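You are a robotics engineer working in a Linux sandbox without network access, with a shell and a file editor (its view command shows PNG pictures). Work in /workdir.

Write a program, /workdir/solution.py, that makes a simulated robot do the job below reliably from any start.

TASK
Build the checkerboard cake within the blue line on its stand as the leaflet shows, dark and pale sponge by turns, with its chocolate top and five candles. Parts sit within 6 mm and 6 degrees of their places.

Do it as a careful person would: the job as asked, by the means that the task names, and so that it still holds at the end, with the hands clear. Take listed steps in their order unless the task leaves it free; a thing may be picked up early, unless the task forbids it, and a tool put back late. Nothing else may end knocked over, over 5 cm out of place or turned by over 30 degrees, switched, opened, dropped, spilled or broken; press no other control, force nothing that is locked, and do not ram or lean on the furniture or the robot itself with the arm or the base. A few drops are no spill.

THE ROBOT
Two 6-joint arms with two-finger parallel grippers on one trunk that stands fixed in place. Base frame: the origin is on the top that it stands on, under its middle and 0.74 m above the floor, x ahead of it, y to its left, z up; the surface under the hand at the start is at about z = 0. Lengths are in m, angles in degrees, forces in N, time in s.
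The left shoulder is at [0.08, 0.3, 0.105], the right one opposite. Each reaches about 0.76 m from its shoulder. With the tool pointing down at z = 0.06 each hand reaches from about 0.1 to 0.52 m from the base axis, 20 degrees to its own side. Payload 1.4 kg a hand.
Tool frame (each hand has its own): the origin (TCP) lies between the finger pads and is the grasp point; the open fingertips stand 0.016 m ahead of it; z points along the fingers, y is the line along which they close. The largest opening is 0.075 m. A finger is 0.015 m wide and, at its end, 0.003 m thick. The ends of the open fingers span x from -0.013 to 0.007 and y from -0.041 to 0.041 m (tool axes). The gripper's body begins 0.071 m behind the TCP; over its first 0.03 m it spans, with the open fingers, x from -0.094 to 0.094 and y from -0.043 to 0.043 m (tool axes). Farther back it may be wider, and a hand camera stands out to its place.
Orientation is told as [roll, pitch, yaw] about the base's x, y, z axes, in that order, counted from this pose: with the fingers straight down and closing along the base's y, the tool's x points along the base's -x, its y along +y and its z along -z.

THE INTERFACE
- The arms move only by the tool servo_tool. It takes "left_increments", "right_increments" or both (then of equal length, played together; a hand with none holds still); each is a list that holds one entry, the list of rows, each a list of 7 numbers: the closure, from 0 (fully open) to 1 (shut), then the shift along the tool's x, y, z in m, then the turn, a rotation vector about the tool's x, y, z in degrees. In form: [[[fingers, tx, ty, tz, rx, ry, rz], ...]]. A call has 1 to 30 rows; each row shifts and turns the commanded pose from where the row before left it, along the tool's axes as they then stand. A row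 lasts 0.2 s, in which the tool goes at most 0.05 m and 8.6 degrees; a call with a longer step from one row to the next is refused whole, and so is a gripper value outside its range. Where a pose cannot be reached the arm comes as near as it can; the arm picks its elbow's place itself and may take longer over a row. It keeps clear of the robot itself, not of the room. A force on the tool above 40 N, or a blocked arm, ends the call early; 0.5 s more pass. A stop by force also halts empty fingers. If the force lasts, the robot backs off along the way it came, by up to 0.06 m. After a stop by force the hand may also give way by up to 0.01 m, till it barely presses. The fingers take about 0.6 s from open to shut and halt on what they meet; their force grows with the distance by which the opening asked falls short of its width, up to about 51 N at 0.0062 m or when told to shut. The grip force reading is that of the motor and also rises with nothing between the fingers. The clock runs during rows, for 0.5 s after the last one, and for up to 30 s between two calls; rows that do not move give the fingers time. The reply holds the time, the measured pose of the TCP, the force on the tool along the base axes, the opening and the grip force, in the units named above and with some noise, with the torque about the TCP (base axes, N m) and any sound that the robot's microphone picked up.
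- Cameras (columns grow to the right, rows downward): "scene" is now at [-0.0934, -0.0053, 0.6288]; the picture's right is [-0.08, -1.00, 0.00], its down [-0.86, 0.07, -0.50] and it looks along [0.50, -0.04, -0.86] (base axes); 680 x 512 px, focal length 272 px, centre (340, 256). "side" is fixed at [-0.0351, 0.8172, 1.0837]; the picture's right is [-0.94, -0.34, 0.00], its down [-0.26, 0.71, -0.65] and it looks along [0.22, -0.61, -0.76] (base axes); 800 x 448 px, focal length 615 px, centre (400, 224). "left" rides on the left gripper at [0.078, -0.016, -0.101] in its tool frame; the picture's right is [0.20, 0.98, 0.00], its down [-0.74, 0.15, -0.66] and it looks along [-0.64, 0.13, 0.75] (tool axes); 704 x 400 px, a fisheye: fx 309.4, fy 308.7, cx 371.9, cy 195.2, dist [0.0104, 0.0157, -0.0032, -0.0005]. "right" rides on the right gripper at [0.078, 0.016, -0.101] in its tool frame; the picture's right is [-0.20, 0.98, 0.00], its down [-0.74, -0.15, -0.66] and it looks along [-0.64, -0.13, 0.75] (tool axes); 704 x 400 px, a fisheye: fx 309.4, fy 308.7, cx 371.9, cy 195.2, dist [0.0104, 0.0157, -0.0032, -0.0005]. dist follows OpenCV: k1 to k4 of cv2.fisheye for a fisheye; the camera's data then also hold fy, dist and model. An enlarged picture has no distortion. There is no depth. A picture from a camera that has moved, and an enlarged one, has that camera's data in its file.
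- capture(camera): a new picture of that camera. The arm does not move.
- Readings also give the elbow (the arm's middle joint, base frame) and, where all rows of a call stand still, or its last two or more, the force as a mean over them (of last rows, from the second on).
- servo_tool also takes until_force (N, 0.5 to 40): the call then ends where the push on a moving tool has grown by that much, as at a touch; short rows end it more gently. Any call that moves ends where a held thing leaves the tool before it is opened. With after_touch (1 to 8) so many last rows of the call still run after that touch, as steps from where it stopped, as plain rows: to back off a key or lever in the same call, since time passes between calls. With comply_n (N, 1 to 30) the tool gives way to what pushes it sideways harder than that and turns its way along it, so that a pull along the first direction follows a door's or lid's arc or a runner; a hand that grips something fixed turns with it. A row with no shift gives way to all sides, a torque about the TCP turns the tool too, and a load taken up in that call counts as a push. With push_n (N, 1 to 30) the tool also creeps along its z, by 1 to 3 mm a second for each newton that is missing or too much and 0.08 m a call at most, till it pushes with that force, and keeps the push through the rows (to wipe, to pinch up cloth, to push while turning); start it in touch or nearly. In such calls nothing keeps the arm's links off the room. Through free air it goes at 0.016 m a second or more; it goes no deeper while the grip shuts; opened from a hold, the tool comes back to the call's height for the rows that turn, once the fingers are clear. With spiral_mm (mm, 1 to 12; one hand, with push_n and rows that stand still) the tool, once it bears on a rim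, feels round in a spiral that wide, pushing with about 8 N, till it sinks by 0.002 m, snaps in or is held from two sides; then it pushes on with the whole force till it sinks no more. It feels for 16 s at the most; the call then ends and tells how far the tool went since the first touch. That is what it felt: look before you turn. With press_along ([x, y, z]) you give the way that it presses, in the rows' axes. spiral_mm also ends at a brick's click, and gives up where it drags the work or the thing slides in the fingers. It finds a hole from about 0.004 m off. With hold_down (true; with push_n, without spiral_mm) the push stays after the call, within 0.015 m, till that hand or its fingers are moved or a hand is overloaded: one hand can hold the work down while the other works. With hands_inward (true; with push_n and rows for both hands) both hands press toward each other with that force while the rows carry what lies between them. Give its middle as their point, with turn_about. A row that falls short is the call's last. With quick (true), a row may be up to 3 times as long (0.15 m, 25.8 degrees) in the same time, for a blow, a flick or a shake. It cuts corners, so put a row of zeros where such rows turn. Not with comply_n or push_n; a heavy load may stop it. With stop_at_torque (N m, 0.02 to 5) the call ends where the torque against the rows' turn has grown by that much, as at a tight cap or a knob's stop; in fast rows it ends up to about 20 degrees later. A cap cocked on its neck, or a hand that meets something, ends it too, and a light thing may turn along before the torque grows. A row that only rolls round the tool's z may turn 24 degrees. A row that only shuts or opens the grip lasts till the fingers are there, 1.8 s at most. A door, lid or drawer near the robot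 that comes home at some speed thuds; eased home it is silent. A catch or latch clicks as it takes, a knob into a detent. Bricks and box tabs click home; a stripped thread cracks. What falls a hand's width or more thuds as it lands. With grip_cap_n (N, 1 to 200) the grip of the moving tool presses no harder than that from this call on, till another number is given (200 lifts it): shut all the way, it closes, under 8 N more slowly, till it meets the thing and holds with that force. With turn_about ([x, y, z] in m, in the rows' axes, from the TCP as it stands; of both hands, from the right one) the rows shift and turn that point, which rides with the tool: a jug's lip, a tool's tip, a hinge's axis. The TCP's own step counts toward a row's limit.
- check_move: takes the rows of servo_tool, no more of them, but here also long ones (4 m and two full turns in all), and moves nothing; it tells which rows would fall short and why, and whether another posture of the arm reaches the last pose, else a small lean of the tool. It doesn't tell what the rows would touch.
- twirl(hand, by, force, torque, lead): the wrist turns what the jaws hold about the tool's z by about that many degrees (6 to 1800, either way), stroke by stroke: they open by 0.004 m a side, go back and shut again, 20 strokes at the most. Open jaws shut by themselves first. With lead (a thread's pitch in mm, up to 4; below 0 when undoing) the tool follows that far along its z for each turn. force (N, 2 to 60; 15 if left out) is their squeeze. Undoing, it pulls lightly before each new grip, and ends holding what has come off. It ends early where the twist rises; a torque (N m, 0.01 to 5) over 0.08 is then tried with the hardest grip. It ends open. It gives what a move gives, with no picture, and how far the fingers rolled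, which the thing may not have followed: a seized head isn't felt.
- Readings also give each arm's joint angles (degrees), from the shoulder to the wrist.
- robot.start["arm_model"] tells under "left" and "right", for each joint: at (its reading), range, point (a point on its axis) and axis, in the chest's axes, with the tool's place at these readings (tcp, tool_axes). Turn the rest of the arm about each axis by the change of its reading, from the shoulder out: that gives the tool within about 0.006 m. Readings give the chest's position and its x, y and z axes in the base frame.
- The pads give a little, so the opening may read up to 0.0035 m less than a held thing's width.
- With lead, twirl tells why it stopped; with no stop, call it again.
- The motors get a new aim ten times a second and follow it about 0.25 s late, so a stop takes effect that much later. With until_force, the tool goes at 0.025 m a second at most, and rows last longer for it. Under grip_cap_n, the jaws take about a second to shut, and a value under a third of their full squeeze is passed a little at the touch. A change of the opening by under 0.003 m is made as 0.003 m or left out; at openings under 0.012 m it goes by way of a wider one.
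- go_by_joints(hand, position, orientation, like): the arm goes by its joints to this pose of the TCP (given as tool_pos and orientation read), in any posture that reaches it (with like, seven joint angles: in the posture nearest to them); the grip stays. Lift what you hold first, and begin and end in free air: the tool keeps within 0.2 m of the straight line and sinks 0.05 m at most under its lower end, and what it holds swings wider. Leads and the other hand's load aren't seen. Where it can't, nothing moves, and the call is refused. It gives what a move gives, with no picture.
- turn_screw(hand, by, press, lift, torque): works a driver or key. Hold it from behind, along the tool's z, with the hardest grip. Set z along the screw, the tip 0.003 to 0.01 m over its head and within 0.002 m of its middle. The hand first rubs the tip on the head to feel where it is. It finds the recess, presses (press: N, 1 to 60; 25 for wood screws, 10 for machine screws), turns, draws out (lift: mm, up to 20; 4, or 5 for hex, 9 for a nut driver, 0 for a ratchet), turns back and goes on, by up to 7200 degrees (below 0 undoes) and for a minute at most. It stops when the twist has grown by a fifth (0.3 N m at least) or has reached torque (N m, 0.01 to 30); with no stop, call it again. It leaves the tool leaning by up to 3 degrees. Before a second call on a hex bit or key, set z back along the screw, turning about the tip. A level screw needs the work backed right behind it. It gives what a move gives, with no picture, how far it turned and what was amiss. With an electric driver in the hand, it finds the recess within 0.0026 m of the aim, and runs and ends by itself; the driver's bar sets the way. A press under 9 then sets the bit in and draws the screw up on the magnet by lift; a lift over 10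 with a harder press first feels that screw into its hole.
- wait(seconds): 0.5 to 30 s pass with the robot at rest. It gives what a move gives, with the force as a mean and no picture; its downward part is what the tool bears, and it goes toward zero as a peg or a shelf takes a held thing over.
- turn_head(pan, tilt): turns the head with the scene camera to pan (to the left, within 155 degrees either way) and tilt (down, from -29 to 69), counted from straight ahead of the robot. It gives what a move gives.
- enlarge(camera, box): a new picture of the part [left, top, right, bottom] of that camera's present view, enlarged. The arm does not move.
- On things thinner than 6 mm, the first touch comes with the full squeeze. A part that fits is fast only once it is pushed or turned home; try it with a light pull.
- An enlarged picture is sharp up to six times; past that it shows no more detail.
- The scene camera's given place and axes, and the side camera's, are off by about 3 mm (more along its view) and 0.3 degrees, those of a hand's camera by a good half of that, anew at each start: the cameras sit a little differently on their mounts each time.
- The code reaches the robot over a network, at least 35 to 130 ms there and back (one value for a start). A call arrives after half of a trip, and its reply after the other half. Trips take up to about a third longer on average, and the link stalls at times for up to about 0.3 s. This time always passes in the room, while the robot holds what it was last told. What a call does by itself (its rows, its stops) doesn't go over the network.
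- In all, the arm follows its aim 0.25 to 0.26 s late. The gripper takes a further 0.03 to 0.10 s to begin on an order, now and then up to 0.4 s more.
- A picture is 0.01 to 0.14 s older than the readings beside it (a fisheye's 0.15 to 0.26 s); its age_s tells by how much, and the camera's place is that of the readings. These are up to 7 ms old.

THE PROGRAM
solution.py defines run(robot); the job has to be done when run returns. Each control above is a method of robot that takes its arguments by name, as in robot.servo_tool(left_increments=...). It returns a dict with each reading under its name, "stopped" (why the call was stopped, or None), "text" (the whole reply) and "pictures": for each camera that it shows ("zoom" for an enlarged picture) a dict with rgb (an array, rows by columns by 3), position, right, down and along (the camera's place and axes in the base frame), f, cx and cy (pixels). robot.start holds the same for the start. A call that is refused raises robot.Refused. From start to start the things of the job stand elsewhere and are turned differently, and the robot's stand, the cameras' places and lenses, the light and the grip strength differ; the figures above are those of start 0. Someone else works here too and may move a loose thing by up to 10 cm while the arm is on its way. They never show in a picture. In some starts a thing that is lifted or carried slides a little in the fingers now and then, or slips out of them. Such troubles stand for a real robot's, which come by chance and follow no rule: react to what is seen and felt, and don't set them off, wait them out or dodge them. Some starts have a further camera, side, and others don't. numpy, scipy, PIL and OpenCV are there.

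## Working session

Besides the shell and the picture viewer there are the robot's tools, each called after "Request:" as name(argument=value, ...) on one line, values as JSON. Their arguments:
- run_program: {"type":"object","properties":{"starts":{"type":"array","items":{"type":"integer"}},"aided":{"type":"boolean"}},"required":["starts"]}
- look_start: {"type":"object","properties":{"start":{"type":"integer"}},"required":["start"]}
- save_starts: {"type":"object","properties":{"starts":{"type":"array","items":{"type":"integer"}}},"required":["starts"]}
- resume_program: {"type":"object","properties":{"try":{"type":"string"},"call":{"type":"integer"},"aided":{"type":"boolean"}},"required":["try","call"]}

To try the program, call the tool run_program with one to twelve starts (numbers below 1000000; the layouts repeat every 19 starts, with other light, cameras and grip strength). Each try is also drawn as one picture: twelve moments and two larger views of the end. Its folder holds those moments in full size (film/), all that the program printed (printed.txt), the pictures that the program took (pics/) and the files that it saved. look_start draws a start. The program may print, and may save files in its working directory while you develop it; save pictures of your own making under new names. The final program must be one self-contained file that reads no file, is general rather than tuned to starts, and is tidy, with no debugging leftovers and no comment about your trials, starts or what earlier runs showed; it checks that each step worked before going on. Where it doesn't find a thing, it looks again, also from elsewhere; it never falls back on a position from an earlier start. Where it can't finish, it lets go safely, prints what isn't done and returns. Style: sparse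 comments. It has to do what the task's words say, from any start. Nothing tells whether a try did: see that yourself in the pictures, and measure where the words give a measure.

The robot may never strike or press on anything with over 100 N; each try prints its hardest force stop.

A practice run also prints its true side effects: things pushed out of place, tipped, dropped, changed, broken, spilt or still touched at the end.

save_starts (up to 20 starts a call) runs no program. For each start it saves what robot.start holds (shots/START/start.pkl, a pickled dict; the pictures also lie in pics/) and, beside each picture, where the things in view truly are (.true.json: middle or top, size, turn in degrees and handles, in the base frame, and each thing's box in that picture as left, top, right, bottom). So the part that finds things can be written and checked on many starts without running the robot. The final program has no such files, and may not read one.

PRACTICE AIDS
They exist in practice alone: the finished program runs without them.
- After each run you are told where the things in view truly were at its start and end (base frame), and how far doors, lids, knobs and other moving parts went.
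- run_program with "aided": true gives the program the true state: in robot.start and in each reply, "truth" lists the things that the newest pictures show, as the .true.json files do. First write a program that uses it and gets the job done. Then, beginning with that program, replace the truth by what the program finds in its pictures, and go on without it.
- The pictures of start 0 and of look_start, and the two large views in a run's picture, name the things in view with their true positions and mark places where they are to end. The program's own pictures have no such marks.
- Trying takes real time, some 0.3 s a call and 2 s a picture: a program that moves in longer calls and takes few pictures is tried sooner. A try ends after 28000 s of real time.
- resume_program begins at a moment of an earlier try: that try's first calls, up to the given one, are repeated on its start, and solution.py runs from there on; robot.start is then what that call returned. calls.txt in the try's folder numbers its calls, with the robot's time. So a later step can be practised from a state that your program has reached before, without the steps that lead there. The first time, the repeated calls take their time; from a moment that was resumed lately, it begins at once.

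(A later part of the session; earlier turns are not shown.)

```bash
cd /workdir; cat dev/m.py; ls runs/050_start141/pics | grep png | sed -n 55,100p | tr '\n' ' '; sed -n 75,135p src/b_vision.py; sed -n 60,160p src/a_geom.py
```

```text
from lib import *
# m.py RUN cols width k... : k counts the pictures as the notes do
def pic(run,k):
    return pics(run)[k-1]
if __name__=='__main__':
    mont([pic(sys.argv[1],int(k)) for k in sys.argv[4:]],int(sys.argv[2]),'/workdir/pics/a.png',int(sys.argv[3]) or None)
1031_zoom.png 1035_right.png 1038_zoom.png 1039_right.png 1041_right.png 1042_zoom.png 1044_right.png 1045_zoom.png 1050_right.png 1051_zoom.png 1053_right.png 1054_zoom.png 1056_right.png 1057_zoom.png 1059_zoom.png 105_right.png 1061_right.png 1062_zoom.png 1064_right.png 1065_zoom.png 1069_right.png 1072_zoom.png 1074_zoom.png 107_right.png 113_right.png 116_zoom.png 117_right.png 120_right.png 122_right.png 128_right.png 130_right.png 132_right.png 134_zoom.png 138_right.png 140_right.png 145_right.png 148_zoom.png 149_right.png 152_right.png 154_right.png 158_right.png 161_right.png 165_right.png 167_zoom.png 170_right.png 172_right.png 

def sample(image, uv, how=cv2.INTER_LINEAR):
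    flat = np.float32(uv).reshape(-1, 2)
    padded = np.zeros((len(flat) // 512 + 1, 512, 2), np.float32)
    padded.reshape(-1, 2)[:len(flat)] = flat
    values = cv2.remap(image, padded, None, how, borderMode=cv2.BORDER_REPLICATE)
    return values.reshape(-1, *image.shape[2:])[:len(flat)].reshape(np.shape(uv)[:-1] + image.shape[2:])


def ground_points(x, y, z):
    X, Y = np.meshgrid(x, y, indexing='ij')
    return np.stack([X, Y, np.full(X.shape, z)], -1)


def white_balance(view, y):
    """Gains that bring the wood around this part of the table to a standard colour."""
    uv = view.project(ground_points(np.arange(0.22, 0.52, 0.004), np.arange(y - 0.3, y + 0.3, 0.004), BOARD_Z))
    c = sample(view.image, uv)[view.seen(uv)] + 1
    red, yellow = np.log(c[:, 0] / c[:, 1]), np.log(c[:, 1] / c[:, 2])
    wood = c[(c[:, 1] > 120) & (c[:, 0] < 245) & (yellow > 0.18) & (yellow < 0.47) & (red > 0) & (red < 0.4)]
    if len(wood) < 100:
        return view.gain
    gain = np.array([190, 160, 118]) / np.median(wood, 0)
    return gain / gain[1]


def spokes(count):
    a = np.linspace(0, 2 * np.pi, count, endpoint=False)
    return np.c_[np.cos(a), np.sin(a), 0 * a]


def contour(profile, eye, count):
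    """Points, tangents and outward directions where a turned (r, z) profile is seen against what lies behind."""
    u = spokes(count)
    profile = np.array(profile, float)
    faces = unit((np.roll(profile, -1, 0) - profile)[:, ::-1] * [1, -1])
    found = []
    for (r, z), before, after in zip(profile, np.roll(faces, 1, 0), faces):
        P = r * u + z * UP
        m, n = before[0] * u + before[1] * UP, after[0] * u + after[1] * UP
        edge = (((eye - P) * m).sum(1) * ((eye - P) * n).sum(1) < 0) & (r > 0)
        found.append(np.stack([P, np.cross(UP, u), m + n], 1)[edge])
    return np.concatenate(found)


def circle(centre, r, count):
    u = spokes(count)
    return np.stack([centre + r * u, np.cross(UP, u), u], 1)


def flanks(r, heights, eye):
    d = max(norm(eye[:2]), 1.01 * r)
    a = np.arctan2(eye[1], eye[0]) + np.array([1, -1]) * np.arccos(r / d)
    return np.array([[r * u + z * UP, UP, u] for u in np.c_[np.cos(a), np.sin(a), [0, 0]] for z in heights])


def winding(points):
    """Where points on a candle lie in the period of its two spiral stripes, which begins with the blue."""
    return (points[..., 2] / STRIPE - np.arctan2(points[..., 1], points[..., 0]) / np.pi) % 1

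def turn(v):
    return Rotation.from_rotvec(v).as_matrix()


def turn_vector(R):
    return Rotation.from_matrix(R).as_rotvec()


def angle(a, b):
    return np.degrees(np.arctan2(norm(np.cross(a, b)), np.dot(a, b)))


def align(a, b):
    """The smallest rotation that takes direction a to direction b."""
    return turn(unit(np.cross(a, b)) * np.radians(angle(a, b)))


def heading(v):
    return np.degrees(np.arctan2(v[1], v[0]))


def attitude(yaw, lean):
    """Tool axes, with the fingers leaning away from the hand's camera."""
    return Rotation.from_euler('yz', [-lean, yaw], degrees=True).as_matrix() @ DOWN


class Pose:
    def __init__(self, p, R=np.eye(3)):
        self.p, self.R = np.array(p, float), np.array(R, float)

    def __mul__(self, other):
        return Pose(self.at(other.p), self.R @ other.R)

    @property
    def axis(self):
        return self.R[:, 2]

    def at(self, points):
        return self.p + np.asarray(points) @ self.R.T

    def local(self, points):
        return (np.asarray(points) - self.p) @ np.linalg.inv(self.R).T

    def inverse(self):
        return Pose(self.local(0 * UP), np.linalg.inv(self.R))

    def shifted(self, step):
        return Pose(self.p + step, self.R)

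    def spun(self, degrees):
        return Pose(self.p, self.R @ turn(UP * np.radians(degrees)))

    def towards(self, other, share):
        return Pose(self.p + share * (other.p - self.p), self.R @ turn(share * turn_vector(self.R.T @ other.R)))


class Thing:
    """A part, with the pose of the middle of its foot (for the stand: of its plate)."""

    def __init__(self, kind, tone, pose):
        self.kind, self.tone, self.pose = kind, tone, pose

    def __str__(self):
        return f'{self.tone} {NOUNS.get(self.kind, self.kind)}' if self.tone else self.kind

    def put(self, pose):
        return Thing(self.kind, self.tone, pose)

    @property
    def radius(self):
        return TUBES[self.kind][0][3]

    def gap(self, points):
        """Distance of each point from the thing."""
        P = self.pose.local(points)
        x, y, r, R, z0, z1 = np.array(TUBES[self.kind]).T
        rho = np.hypot(P[..., :1] - x, P[..., 1:2] - y)
        side = np.maximum(rho - R, np.where(r > 0, r - rho, -1))
        along = np.maximum(P[..., 2:] - z1, z0 - P[..., 2:])
        return (np.hypot(np.maximum(side, 0), np.maximum(along, 0)) + np.minimum(np.maximum(side, along), 0)).min(-1)

    def entry(self, eye, points, slack=0.0004):
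        """Where the line from the eye through each point enters the thing: 1 is at the point, infinity is never."""
        o = self.pose.local(eye)
        dx, dy, dz = (self.pose.local(points) - o).T[..., None] + 1e-9
        x, y, r, R, z0, z1 = np.array(TUBES[self.kind]).T
        a, b = (z0 + slack - o[2]) / dz, (z1 - slack - o[2]) / dz
        flat = dx ** 2 + dy ** 2
        middle = ((x - o[0]) * dx + (y - o[1]) * dy) / flat
        miss = (o[0] + middle * dx - x) ** 2 + (o[1] + middle * dy - y) ** 2
        inner, outer = (np.sqrt(np.maximum(radius ** 2 - miss, 0) / flat) for radius in (r + slack * (r > 0), R - slack))
        start, end = np.maximum(np.minimum(a, b), middle - outer), np.minimum(np.maximum(a, b), middle + outer)
        start = np.where(abs(start - middle) < inner, middle + inner, start)
        return np.where((start < end) & (end > 0), start, np.inf).min(1)

    def hull(self):
        a = np.linspace(0, 2 * np.pi, 8 if self.kind == 'candle' else 32, endpoint=False)
        _, _, _, R, z0, z1 = TUBES[self.kind][0]
        return self.pose.at(np.vstack([np.c_[R * np.cos(a), R * np.sin(a), z + 0 * a] for z in (z0, z1)]))
```

```bash
cd /workdir; sed -n 1,45p src/a_geom.py; cd dev; python3 m.py 050_start141 2 700 60 61 63 75 89 115
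```

```text
"""Builds the checkerboard cake: three sponge layers, the chocolate top and five candles.

The head camera maps the table. Every grasp and every placement is then measured in the hand camera by fitting
the parts' known shapes to their edges, because the arms' readings are too coarse for the fits between the parts.
"""
from collections import namedtuple
from contextlib import contextmanager, suppress

import cv2
import numpy as np
from scipy.ndimage import gaussian_filter1d, maximum_filter
from scipy.optimize import least_squares
from scipy.spatial.transform import Rotation

UP = np.array([0., 0., 1.])
DOWN = np.diag([-1., 1., -1.])
BOARD_Z, RACK_Z, PLATE_Z = 0.014, 0.019, 0.054
LAYER, BEVEL = 0.026, 0.002
SPONGE = {'large': (0.0487, 0.072), 'small': (0.0245, 0.0474), 'round': (0., 0.0234)}
LINE_R, PLATE_R = 0.0767, 0.096
DISC_R, DISC_H, KNOB_R, KNOB_H = 0.073, 0.005, 0.019, 0.023
HOLE_R, HOLE_H, HOLE_DEPTH = 0.00433, 0.0208, 0.0158
HOLES = np.array([[0.0541 * np.cos(a), 0.0541 * np.sin(a), HOLE_H] for a in np.arange(5) * 0.4 * np.pi])
CANDLE_R, CANDLE_L, SOCKET = 0.00392, 0.07, 0.018
STRIPE, BLUE_SHARE = 0.0152, 0.6

# Upright tubes (x, y, inner radius, outer radius, foot, top) that make up each thing.
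TUBES = {kind: [(0, 0, r, R, BEVEL, LAYER - BEVEL), (0, 0, r and r + BEVEL, R - BEVEL, 0, LAYER)]
         for kind, (r, R) in SPONGE.items()}
TUBES['stand'] = [(0, 0, 0, PLATE_R, BOARD_Z - PLATE_Z, 0)]
TUBES['top'] = [(0, 0, 0, DISC_R, 0, DISC_H), (0, 0, 0, KNOB_R, 0, KNOB_H), (0, 0, 0, 0.008, 0, KNOB_H + 0.004)]
TUBES['top'] += [(x, y, 0, r, 0, h) for x, y, _ in HOLES for r, h in ((0.013, 0.013), (0.008, HOLE_H))]
TUBES['candle'] = [(0, 0, 0, CANDLE_R, 0, CANDLE_L - 0.001), (0, 0, 0, 0.0005, 0, CANDLE_L + 0.007)]
TUBES['hole'] = [(0, 0, HOLE_R, HOLE_R + 0.001, 0, HOLE_DEPTH)]
TUBES['post'] = [(0, 0, 0, 0.045, 0, 0.15)]
TUBES['holder'] = [(0, 0, 0, 0.025, BOARD_Z - RACK_Z, 0.015)]
NOUNS = {'large': 'large ring', 'small': 'small ring'}


class Trouble(Exception):
    """A step did not work."""


def norm(v):
    return np.linalg.norm(v, axis=-1)
```

View /workdir/pics/a.png

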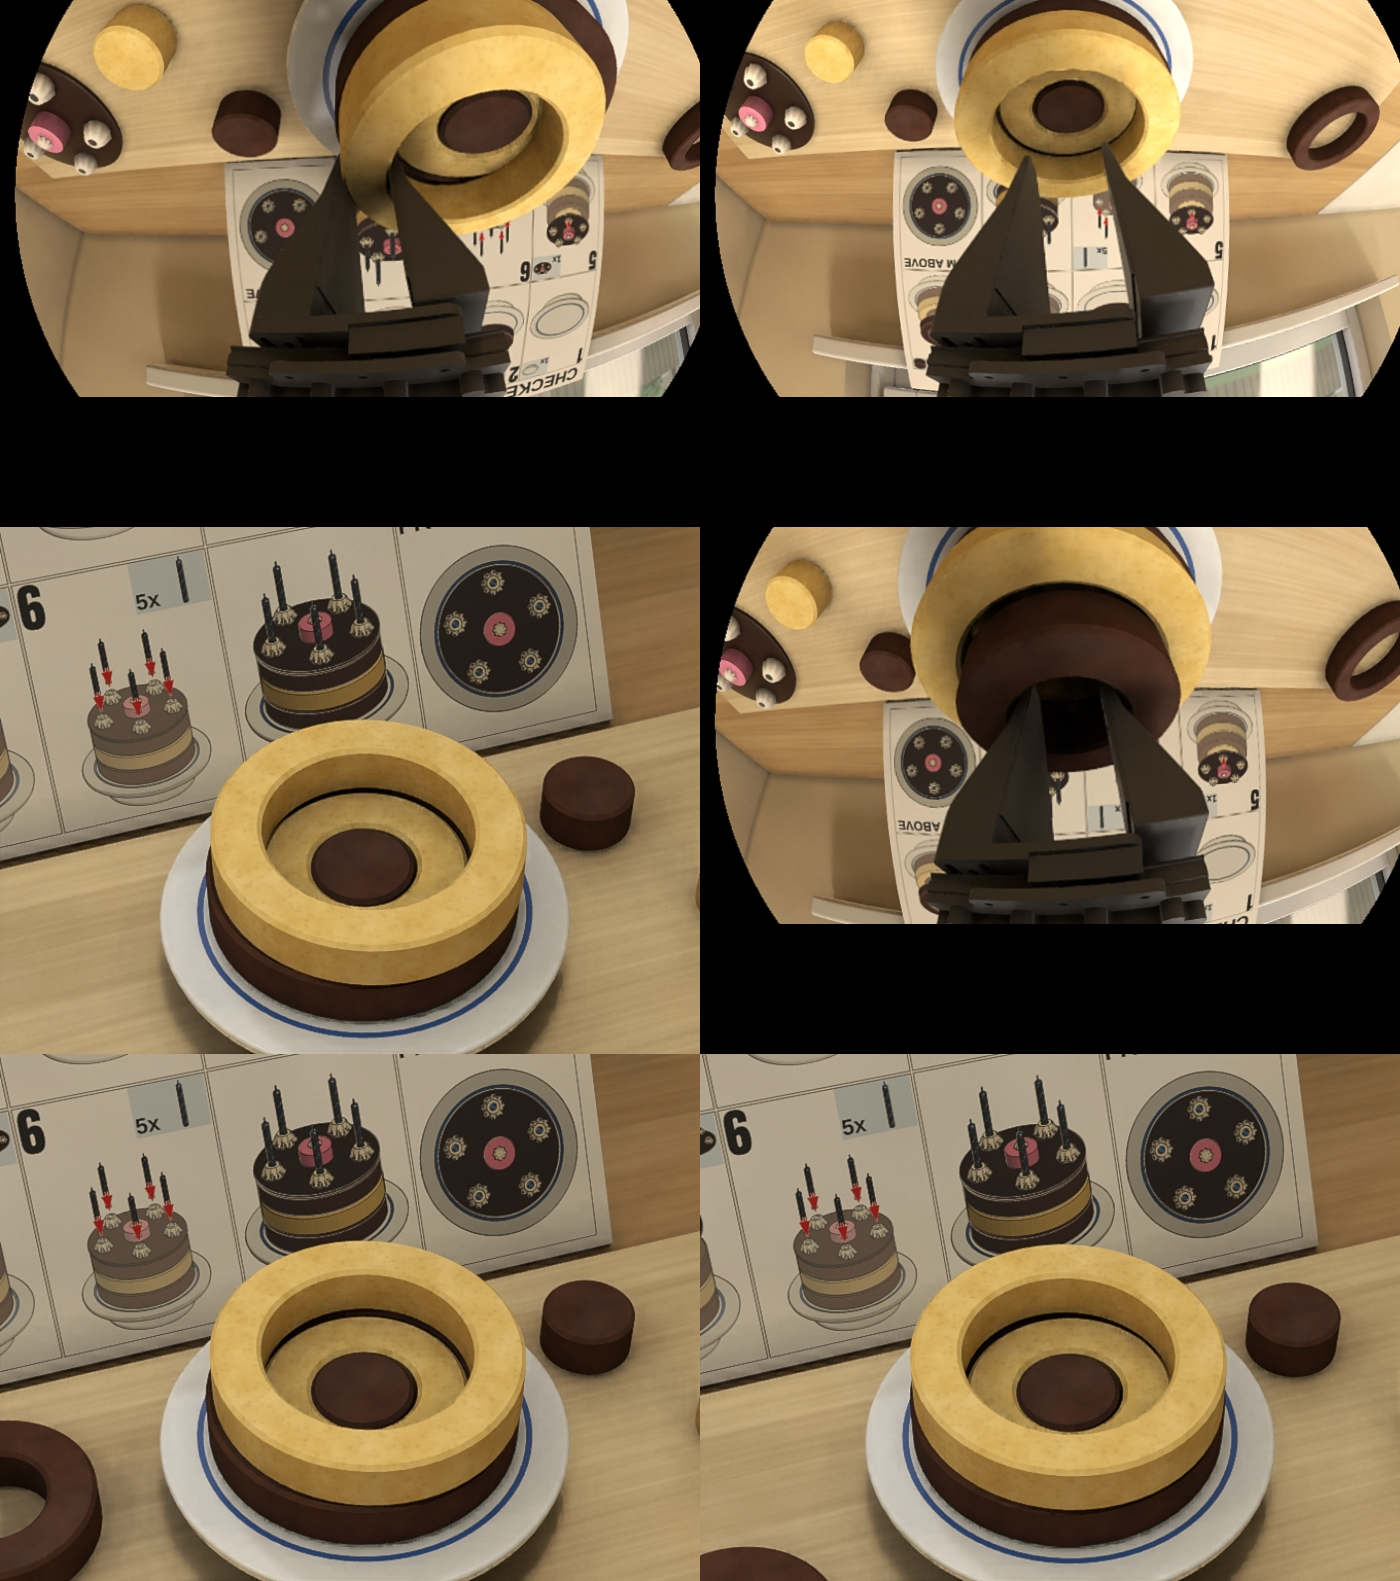

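```bash
cd /workdir; sed -n 135,300p src/b_vision.py; cat dev/lib.py | head -80; cat dev/t84.py
```

```text
def candle_edges(eye, low):
    """The borders of the blue on a candle, from this height on."""
    a = np.arctan2(eye[1], eye[0]) + np.radians(np.arange(-56, 57, 14))
    u = np.c_[np.cos(a), np.sin(a), 0 * a]
    stripes = np.concatenate([
        np.stack([CANDLE_R * u + np.outer(STRIPE * (k + edge + a / np.pi), UP),
                  CANDLE_R * np.cross(UP, u) + STRIPE / np.pi * UP, side * UP + 0 * u], 1)
        for k in range(-2, 7) for edge, side in ((0, -1), (BLUE_SHARE, 1))])
    rim = np.concatenate([flanks(CANDLE_R, np.arange(0.001, CANDLE_L - 0.002, 0.001), eye), contour(
        [(0, 0), (CANDLE_R, 0), (CANDLE_R, CANDLE_L - 0.0015), (0.0022, CANDLE_L), (0, CANDLE_L)], eye, 48)])
    stripes = stripes[abs(stripes[:, 0, 2] - CANDLE_L / 2 + 0.001) < CANDLE_L / 2 - 0.002]
    edges = np.concatenate([stripes, rim[abs(winding(rim[:, 0]) - BLUE_SHARE / 2) < BLUE_SHARE / 2 - 0.07]])
    return edges[edges[:, 0, 2] >= low]


def outline(thing, eye, held):
    """The thing's edges in its own axes, as (colour cue, edges). The hand shades the top of a round that it holds."""
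    if thing.kind == 'stand':
        return [('line', circle(0 * UP, LINE_R, 150))]
    if thing.kind == 'top':
        knob = contour([(0, DISC_H), (KNOB_R, DISC_H), (KNOB_R, KNOB_H), (0, KNOB_H)], eye, 48)
        disc = contour([(0, 0.0013), (DISC_R, 0.0013), (DISC_R, DISC_H), (0, DISC_H)], eye, 90)
        return [('glaze', disc), ('shade', np.concatenate([circle(h, HOLE_R, 20) for h in HOLES])),
                ('knob', np.concatenate([knob, flanks(KNOB_R, np.linspace(0.008, 0.02, 6), eye)]))]
    if thing.kind == 'hole':
        return [('shade', circle(HOLE_DEPTH * UP, HOLE_R, 48))]
    if thing.kind == 'candle':
        return [('stripe', candle_edges(eye, 0 if held else SOCKET))]
    r, R = SPONGE[thing.kind]
    b, h = BEVEL, LAYER
    inner = [(r + b, h), (r, h - b), (r, b), (r + b, 0)] if r else [(0, h), (0, 0)]
    edges = contour([(R - b, 0), (R, b), (R, h - b), (R - b, h)] + inner, eye, 96)
    edges = [(thing.tone, np.concatenate([edges, flanks(R, np.linspace(0.005, h - 0.005, 5), eye)]))]
    if held and not r:
        crease = circle(h * UP, R - b, 72)
        edges.append(('shade', crease[crease[:, 2, :2] @ unit(eye[:2]) > 0.55]))
    return edges


def find_edges(view, cue, uv, out, reach, scale):
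    """Offset along `out` of the best edge near each point, and how clear it is."""
    width = np.clip(0.0026 * np.median(scale), 2.5, 12) if cue == 'line' else 2.5
    k = int(round(2 * width))
    t = np.arange(-np.ceil(reach.max() + width + 2), np.ceil(reach.max() + width + 2) + 0.1, 0.5)
    path = uv[:, None] + out[:, None] * t[:, None]
    member = gaussian_filter1d(sample(view.cue(cue), path), 1.5, axis=1)
    inside, outside = np.roll(member, k, 1), np.roll(member, -k, 1)
    if cue == 'line':
        member = gaussian_filter1d(member, 0.3 * k, axis=1)
        clear = np.clip(member - np.maximum(inside, outside), 0, 1)
        peak = member - (inside + outside) / 2
        score = clear
    else:
        clear = np.clip(inside - outside, 0, 1)
        peak = norm(gaussian_filter1d(sample(view.image, path), 1.4, axis=1, order=1))
        score = np.sqrt(peak) * (0.02 + clear)
    score = score * (abs(t) <= reach[:, None]) * np.exp(-0.5 * (t / reach[:, None]) ** 2) * view.seen(path)
    n, i = np.arange(len(uv)), np.clip(score.argmax(1), 1, len(t) - 2)
    for _ in range(3):
        i = np.clip(i + (peak[n, i + 1] > peak[n, i]) * 1 - (peak[n, i - 1] > peak[n, i]), 1, len(t) - 2)
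    a, b, c = peak[n, i - 1], peak[n, i], peak[n, i + 1]
    return t[i] + 0.25 * np.clip((a - c) / np.minimum(a - 2 * b + c, -1e-9), -2, 2), ramp(clear[n, i], 0.08, 0.4)


def backed(eye, points, things, tone):
    """Whether the first thing that is seen in the direction of each point has this tone."""
    depths = [np.full(len(points), 1e9)] + [thing.entry(eye, points) for thing in things]
    return np.array([False] + [thing.tone == tone for thing in things])[np.argmin(depths, 0)]


def match(view, things, others, reach, held=False):
    """Visible edge points of the things, each with the picture's edge that belongs to it."""
    rows, scene = [], [*things, *others]
    for thing in things:
        for cue, edges in outline(thing, thing.pose.local(view.eye), held):
            P, along, away = thing.pose.at(edges[:, 0]), edges[:, 1] @ thing.pose.R.T, edges[:, 2] @ thing.pose.R.T
            uv = view.project(P)
            shown = view.seen(uv) & (view.pose.local(P)[:, 2] > 0.02)
            for other in scene:
                shown &= other.entry(view.eye, P) >= 1
            if cue in ('dark', 'pale', 'glaze'):
                step = unit(np.cross(along, P - view.eye))
                step *= 0.0015 * np.sign((step * away).sum(1, keepdims=True))
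                shown &= ~backed(view.eye, P + step, scene, thing.tone)
                shown &= ~backed(view.eye, P - step, [other for other in scene if other is not thing], thing.tone)
            if not shown.any():
                continue
            P, along, away, uv = P[shown], along[shown], away[shown], uv[shown]
            out = unit(view.project(P + 1e-4 * along) - uv)[:, ::-1] * [1, -1]
            out *= np.sign(((view.project(P + 1e-4 * away) - uv) * out).sum(1, keepdims=True))
            scale = view.f[0] / norm(P - view.eye)
            offset, clear = find_edges(view, cue, uv, out, np.maximum(reach * scale, 1.5), scale)
            rows.append(np.c_[P, uv + out * offset[:, None], out, clear, scale])
    return np.concatenate(rows) if rows else np.zeros((0, 9))


def squashed(jaws, share):
    """The map that shrinks a soft thing to this share of its size along the line on which the jaws close."""
    return jaws * Pose(0 * UP, np.diag([1, share, 1])) * jaws.inverse()


class Fit:
    """Moves things as one body till their edges lie on those of the pictures.

    `shift` (m) and `tilt` (degrees) say how far the first thing may be from where it was thought to be.
    A soft thing that is held in `jaws` looks squashed to about the share `squash`, which is fitted too.
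    """

    def __init__(self, views, things, others=(), shift=0.01, tilt=5., reaches=COARSE, jaws=None, squash=None):
        keep_fit(self, views, things, others, shift, tilt, reaches, jaws, squash)  #dev
        start = things[0].pose
        spin = {'top': 10., 'candle': 80 * np.min(shift) / STRIPE}.get(things[0].kind, 0.01)
        sigma = np.r_[shift * np.ones(3), np.radians([tilt, tilt, spin]), 12 * np.max(shift)]
        x = np.zeros(7)
        self.things, self.squash, self.quality, self.count, self.spread = things, squash, 0., 0, np.ones(7)

        def motion(x, shown=True):
            moved = start * Pose(x[:3], turn(x[3:6])) * start.inverse()
            return squashed(jaws, squash + x[6]) * moved if squash and shown else moved

        def misses(x):
            uv = np.concatenate([view.project(motion(x).at(P)) for view, P in zip(views, points)])
            return ((uv - data[:, 3:5]) * data[:, 5:7]).sum(1)

        for reach in reaches:
            moved = [thing.put(motion(x) * thing.pose) for thing in things]
            found = [match(view, moved, others, reach, bool(jaws)) for view in views]
            data, points = np.concatenate(found), [motion(x).local(rows[:, :3]) for rows in found]
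            if len(data) < 12:
                return
            noise = np.maximum(0.5, 0.25 * reach * data[:, 8])
            for _ in range(5):
                e = misses(x)
                J = np.array([misses(x + 1e-6 * step) - e for step in np.eye(7)]).T / 1e-6
                w = data[:, 7] / (1 + (e / noise) ** 2) / (2 * noise) ** 2
                information = J.T @ (J * w[:, None]) + np.diag(sigma ** -2.)
                x = x - np.linalg.solve(information, J.T @ (w * e) + x / sigma ** 2)
        self.things, self.squash = [thing.put(motion(x, False) * thing.pose) for thing in things], squash and squash + x[6]
        good = data[:, 7] * (abs(misses(x)) < np.maximum(1., 0.0005 * data[:, 8]))
        self.quality, self.count = good.mean(), good.sum()
        self.spread = np.sqrt(np.diag(np.linalg.inv(information)))

    @property
    def pose(self):
        return self.things[0].pose


def candidates(view, kind, tone, centre, span, foot, most=4):
    """Places on a level where the picture shows something like this thing, the best first."""
    cue, R, low, high = {'stand': ('blue', LINE_R, 0, 0), 'top': ('pink', KNOB_R, DISC_H, KNOB_H)}.get(kind) or (
        tone, SPONGE[kind][1], 0, LAYER)
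    z, cell, step, band = foot + (low + high) / 2, 0.0015, 0.003, 0.005
    corner = centre[:2] - span - R - 0.05
    size = 2 * (span + R + 0.05)
    uv = view.project(ground_points(*(c + np.arange(0, size, cell) for c in corner), z))
    seen = np.float32(view.seen(uv))
    member = sample(view.cue(cue), uv) * seen
    C = ground_points(*(c + np.arange(-span, span, step) for c in centre[:2]), z)[..., :2]
    shear = (C - view.eye[:2]) / max(view.eye[2] - z, 0.02) * (high - low) / 2
    if kind == 'stand':
        member = cv2.GaussianBlur(cv2.dilate(member, np.ones((4, 4))), (0, 0), 1)
    total, shown = 0, 0
    for u in spokes(24)[:, :2]:
        rim = C + R * u + shear * np.sign(shear @ u)[..., None] - corner
import glob, json, pickle, sys
exec("\n".join(open(f).read() for f in sorted(glob.glob("/workdir/src/[a-y]_*.py"))+["/workdir/dev/hooks.py"]))
np.set_printoptions(precision=2,suppress=True,linewidth=200)
from mont import mont
def loadpic(f):
    if isinstance(f, tuple): f = glob.glob(f'/workdir/runs/{f[0]:03d}*/pics/{f[1]:03d}_*.png')[0]
    d = json.load(open(f[:-4] + '.json')); d['rgb'] = cv2.imread(f)[..., ::-1].copy(); return d
def draw(view, things, others=(), im=None, k=1):
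    if im is None:
        im = view.rgb[..., ::-1].copy(); im[view.free == 0] = im[view.free == 0] // 2 + np.uint8([40, 0, 0])
        im = cv2.resize(im, None, fx=k, fy=k, interpolation=cv2.INTER_CUBIC)
    d = match(view, things, others, 0.001)
    uv = view.project(d[:, :3]); e = ((uv - d[:, 3:5]) * d[:, 5:7]).sum(1)
    for u, c, r in zip(uv, d[:, 7], e):
        cv2.circle(im, tuple(np.int32(np.round(((u + .5) * k - .5) * 16))), 14, (0, 255, 0) if c > .5 and abs(r) < 1 else (0, 0, 255), -1, cv2.LINE_AA, 4)
    return im
NAMES={'birthday candle':('candle',None),'cake stand':('stand',None),'chocolate cake top':('top','dark'),'chocolate sponge round':('round','dark'),'vanilla sponge round':('round','pale'),'large chocolate sponge ring':('large','dark'),'large vanilla sponge ring':('large','pale'),'small chocolate sponge ring':('small','dark'),'small vanilla sponge ring':('small','pale')}
def truth(s):
    th={}
    for f in glob.glob(f'/workdir/shots/{s}/pics/*.true.json'):
        for t in json.load(open(f))['things']: th[(t['name'],tuple(t['centre']))]=t
    return list(th.values())
class Fake:
    Refused=Exception
    def __init__(s,n): s.start=pickle.load(open(f'/workdir/shots/{n%19}/start.pkl','rb'))
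    def wait(s,**k): return s.start
    def capture(s,**k): return s.start
def load(d):
    out = []
    with open(rundir(d) + '/log.pkl', 'rb') as f:
        while True:
            try: out.append(pickle.load(f))
            except EOFError: return out
def rundir(d): return sorted(glob.glob(f'/workdir/runs/{d}') or glob.glob(f'/workdir/runs/{d}*'))[0]
def pics(d): return sorted(glob.glob(rundir(d)+'/pics/*.png'),key=lambda f:(int(f.split('/')[-1].split('_')[0]),f))
def states(run):
    return [(e[0], e[2]['state']) for e in load(run) if e[1] == 'note:state']
from lib import *
np.set_printoptions(precision=1)
R=[]
for d in sorted(glob.glob('/workdir/runs/045*')+glob.glob('/workdir/runs/043*')+glob.glob('/workdir/runs/041*')):
    L=load(d.split('/')[-1]); pos={}; snaps={}
    for n,name,kw,r in L:
        if r.get('truth'):
            for x in (r['truth']['things'] if isinstance(r['truth'],dict) else r['truth']):
                k=NAMES.get(x['name'])
                if not k: continue
                c=np.array(x['centre'])*1e3
                if k[0]=='stand': pos['s']=c
                elif 's' in pos and k[0] in SPONGE and norm((c-pos['s'])[:2])<9 and min(abs(c[2]-z) for z in(67,93,119))<1.5: pos[k[0][0],int(round((c[2]-67)/26))]=(c-pos['s'])[:2]
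        if name=='note:state':
            m=len(kw['state']['cake'])-1; snaps.setdefault(m,dict(pos))
    for l in range(3):
        try:
            a,b,c=snaps[3*l+1],snaps[3*l+2],snaps[3*l+3]; z=pos
            R.append((d[-3:],l,np.r_[a['l',l],b['l',l]-a['l',l],c['l',l]-b['l',l],z['l',l]-c['l',l],b['s',l]-b['l',l],c['s',l]-c['l',l],c['r',l]-c['s',l],z['r',l]]))
        except KeyError: pass
print('large0 | by small | by round | later | small-large after small | after round | round-small | final round')
for l in range(3):
    A=np.array([r[2] for r in R if r[1]==l]); print(l,len(A),'mean',A.mean(0)); print('     sd  ',A.std(0))
for r in R:
    if norm(r[2][-2:])>3.5: print(r[0],r[1],r[2].round().astype(int).reshape(-1,2).tolist())
```

```bash
cd /workdir; cat dev/hooks.py; cat dev/t90.py; sed -n 300,390p src/b_vision.py | grep -n "def " 
```

```text
import pickle, time
np.set_printoptions(precision=1, suppress=True, linewidth=200)
class Log:
    me = None
    def __init__(s, robot):
        s._r = robot; s.Refused = robot.Refused; s.start = robot.start; s.n = 0; s.pic = 0; s.truth = robot.start.get('truth'); Log.me = s
        s._f = open('log.pkl', 'wb'); s._t = open('notes.txt', 'w'); s._put('start', {}, robot.start); s.t0 = time.time()
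    def _put(s, name, kw, r):
        q = {k: v for k, v in r.items() if k not in ('pictures', 'text')}
        q['pictures'] = {c: {k: v for k, v in p.items() if k != 'rgb'} for c, p in r.get('pictures', {}).items()}
        s.pic += len(q['pictures']); s.last = {**getattr(s, '__dict__').get('last', {}), **r}
        if r.get('truth'): s.truth = r['truth']
        still = name == 'servo_tool' and not any(any(row[1:]) for k, v in kw.items() if 'incr' in k for row in v[0])
        if r.get('stopped') and not still or 'sound' in r.get('text', '').lower() or 'hear' in r.get('text', '').lower():
            q['text'] = r.get('text'); note('TEXT', r.get('stopped'), [l for l in r['text'].splitlines() if 'sound' in l.lower() or 'hear' in l.lower()])
        pickle.dump((s.n, name, kw, q), s._f); s._f.flush()
    def __getattr__(s, name):
        def call(**kw):
            s.n += 1
            r = getattr(s._r, name)(**kw)
            s._put(name, kw, r)
            return r
        return call
def note(*a):
    s = Log.me
    if s: print(f'c{s.n} p{s.pic}' + (f' [{time.time() - s.t0:.0f}s cpu {time.process_time():.0f}]' if a[0] in ('PLAN', 'END') else ''), *[round(float(x), 2) if isinstance(x, (float, np.floating)) else x for x in a], file=s._t, flush=True)
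def keep(tag, **kw):
    s = Log.me
    if s: pickle.dump((s.n, 'note:' + tag, dict(kw, pic=s.pic), {}), s._f); s._f.flush()
NAMES={'birthday candle':('candle',None),'cake stand':('stand',None),'chocolate cake top':('top','dark'),'chocolate sponge round':('round','dark'),'vanilla sponge round':('round','pale'),'large chocolate sponge ring':('large','dark'),'large vanilla sponge ring':('large','pale'),'small chocolate sponge ring':('small','dark'),'small vanilla sponge ring':('small','pale')}
def true_of(t):
    s = Log.me
    if not s or not s.truth: return None
    T = s.truth['things'] if isinstance(s.truth, dict) else s.truth
    T = [x for x in T if NAMES.get(x['name']) == (t.kind, t.tone)]
    mid = t.pose.at([0, 0, {'stand': -.02, 'top': .012, 'candle': .035}.get(t.kind, .013)])
    return (min(T, key=lambda x: norm(x['centre'] - mid)), mid) if T else None
def miss(t):
    r = true_of(t)
    return '' if r is None else f"| true {np.array(r[0]['centre']) * 1e3} t{r[0].get('tilt')} miss {(r[1] - r[0]['centre']) * 1e3}"
def true_rel(t, b):
    ref = b.cake[10] if t.kind == 'candle' else b.cake[-1] if t.kind in ('small', 'round') else b.stand
    if not true_of(t) or not true_of(ref): return ''
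    if t.kind != 'candle':
        return f"| true rel {(np.array(true_of(t)[0]['centre']) - true_of(ref)[0]['centre']) * 1e3 - [0, 0, (ref is b.stand) * (33 + 26 * ((len(b.cake) - 1) // 3) - (t.kind == 'top') * 1.5)]} t{true_of(t)[0]['tilt']}"
    top = true_of(b.cake[10])[0]; c = np.array(true_of(t)[0]['centre']) - [0, 0, .035]
    holes = np.array(top['centre']) + (HOLES * [1, 1, 0]) @ turn(UP * np.radians(wrap(top['yaw'] + 90, 72))).T + [0, 0, -.0118 + .005]
    return f'| true rel {(c - holes[norm(c - holes).argmin()]) * 1e3}'
import zlib
def pack(t): return (t.kind, t.tone, t.pose.p, t.pose.R)
def keep_fit(fit, views, things, others, shift, tilt, reaches, jaws, squash):
    if Log.me and len(reaches) < 7:
        keep('fit', views=[(v.number, v.gain, v.pose.p, v.pose.R, zlib.compress(v.free.tobytes(), 1)) for v in views], things=[pack(t) for t in things], others=[pack(t) for t in others], shift=shift, tilt=tilt, reaches=reaches, jaws=jaws and (jaws.p, jaws.R), squash=squash)
def freeze(b):
    def conv(o):
        if isinstance(o, Hold): return None
        if isinstance(o, (Pose, Thing, Arm)): return {'__c': type(o).__name__, **{k: conv(v) for k, v in vars(o).items() if k != 'robot'}}
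        if isinstance(o, (list, tuple)): return type(o)(conv(v) for v in o)
        if isinstance(o, dict): return {k: conv(v) for k, v in o.items() if k != 'rgb'}
        return o
    keep('state', state={k: conv(v) for k, v in vars(b).items() if k != 'robot'})
def thaw(state, robot):
    def conv(o):
        if isinstance(o, dict) and '__c' in o:
            x = object.__new__(globals()[o['__c']]); vars(x).update({k: conv(v) for k, v in o.items() if k != '__c'})
            if o['__c'] == 'Arm': x.robot = robot
            return x
        if isinstance(o, (list, tuple)): return type(o)(conv(v) for v in o)
        if isinstance(o, dict): return {k: conv(v) for k, v in o.items()}
        return o
    b = object.__new__(Baker); vars(b).update(conv(state)); b.robot = robot
    return b
def guarded(f):
    def run(robot):
        import traceback
        try: f(robot)
        except Exception as e:
            note('CRASH', traceback.format_exc()); print('CRASH', repr(e)[:150], traceback.extract_tb(e.__traceback__)[-1].lineno)
    return run
RESUME = None
def begin(robot):
    import base64
    b = thaw(pickle.loads(base64.b64decode(RESUME)), robot) if RESUME else Baker(robot)
    for a in b.arms: vars(a).setdefault('bias', np.zeros(3)); vars(a).setdefault('hold', None)
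    if 'home' not in vars(b): b.home = Pose([b.middle, b.stand.pose.p[1], PLATE_Z])
    vars(b).setdefault('misses', []); vars(b).setdefault('stray', None)
    if b.stray: b.stray = min(b.loose, key=lambda t: norm(t.pose.p - b.stray.pose.p))
    return b
from lib import *
np.set_printoptions(precision=1)
def things(r):
    T=r.get('truth'); 
    return (T['things'] if isinstance(T,dict) else T) if T else []
def tool(r,side):
    return Pose(r[side+'_tool_pos'],Rotation.from_euler('xyz',r[side+'_orientation'],True).as_matrix()@DOWN)
kind=sys.argv[1]
for d in sorted(sum((glob.glob(f'/workdir/runs/{k}*') for k in sys.argv[2:]),[])):
    try: L=[e for e in load(d.split('/')[-1]) if not e[1].startswith('note')]
    except Exception as e: continue
    last={}
    for i,(n,name,kw,r) in enumerate(L):
        if name=='servo_tool' and (kw.get('grip_cap_n')==9. if kind=='large' else kw.get('grip_cap_n')==6.) and L[i-1][1]!='servo_tool':
            side='left' if 'left_increments' in kw else 'right'
            b=L[i-1][3]; j=next((j for j in range(i,len(L)) if L[j][1]=='capture'),None)
            if j is None: continue
            a=L[j][3]; tb=tool(L[i-2][3],side); ta=tool(L[j-1][3],side)
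            def near(r,t):
                c=[x for x in things(r) if NAMES.get(x['name'],('',))[0]==kind]
                return min(c,key=lambda x:norm(np.array(x['centre'])-t.p)) if c else None
            xb,xa=near(b,tb),near(a,ta)
            if not xb or not xa: continue
            pb,pa=tb.local(xb['centre'])*1e3,ta.local(xa['centre'])*1e3
            ang=wrap(heading(tb.p-np.array(xb['centre']))-xb['yaw']) if kind=='large' else wrap(heading(tb.R[:,1])-xb['yaw'])
            print(d.split('/')[-1],n,side[0],xb['name'].split()[1][:4],np.round(np.array(xb['centre'])*1e3).astype(int),'y',round(pb[1]),'shift',pa-pb,'bodyang',round(ang),'axis',round(wrap(heading(tb.R[:,1])-xb['yaw'])),'w',round(L[j-1][3][side+'_width']*1e3,1),'F',L[j-1][3][side+'_grip_force'], '****' if abs(pa-pb)[1]>4 else '')
10:def top_turn(view, pose):
18:def detect(view, kind, tone, centre, span, feet, others=(), most=4, tilt=4.):
32:def wound(view, pose, free):
45:def fit_part(views, thing, others, shift, tilt, jaws=None, squash=None, wind=True):
52:def upright_candles(view, centre, span, foot):
58:    def mean(heights, offset=0.):
70:def colour_share(view, thing, others):
79:def blue_share(view, candle):
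85:def levelled(pose, eye, z):
```

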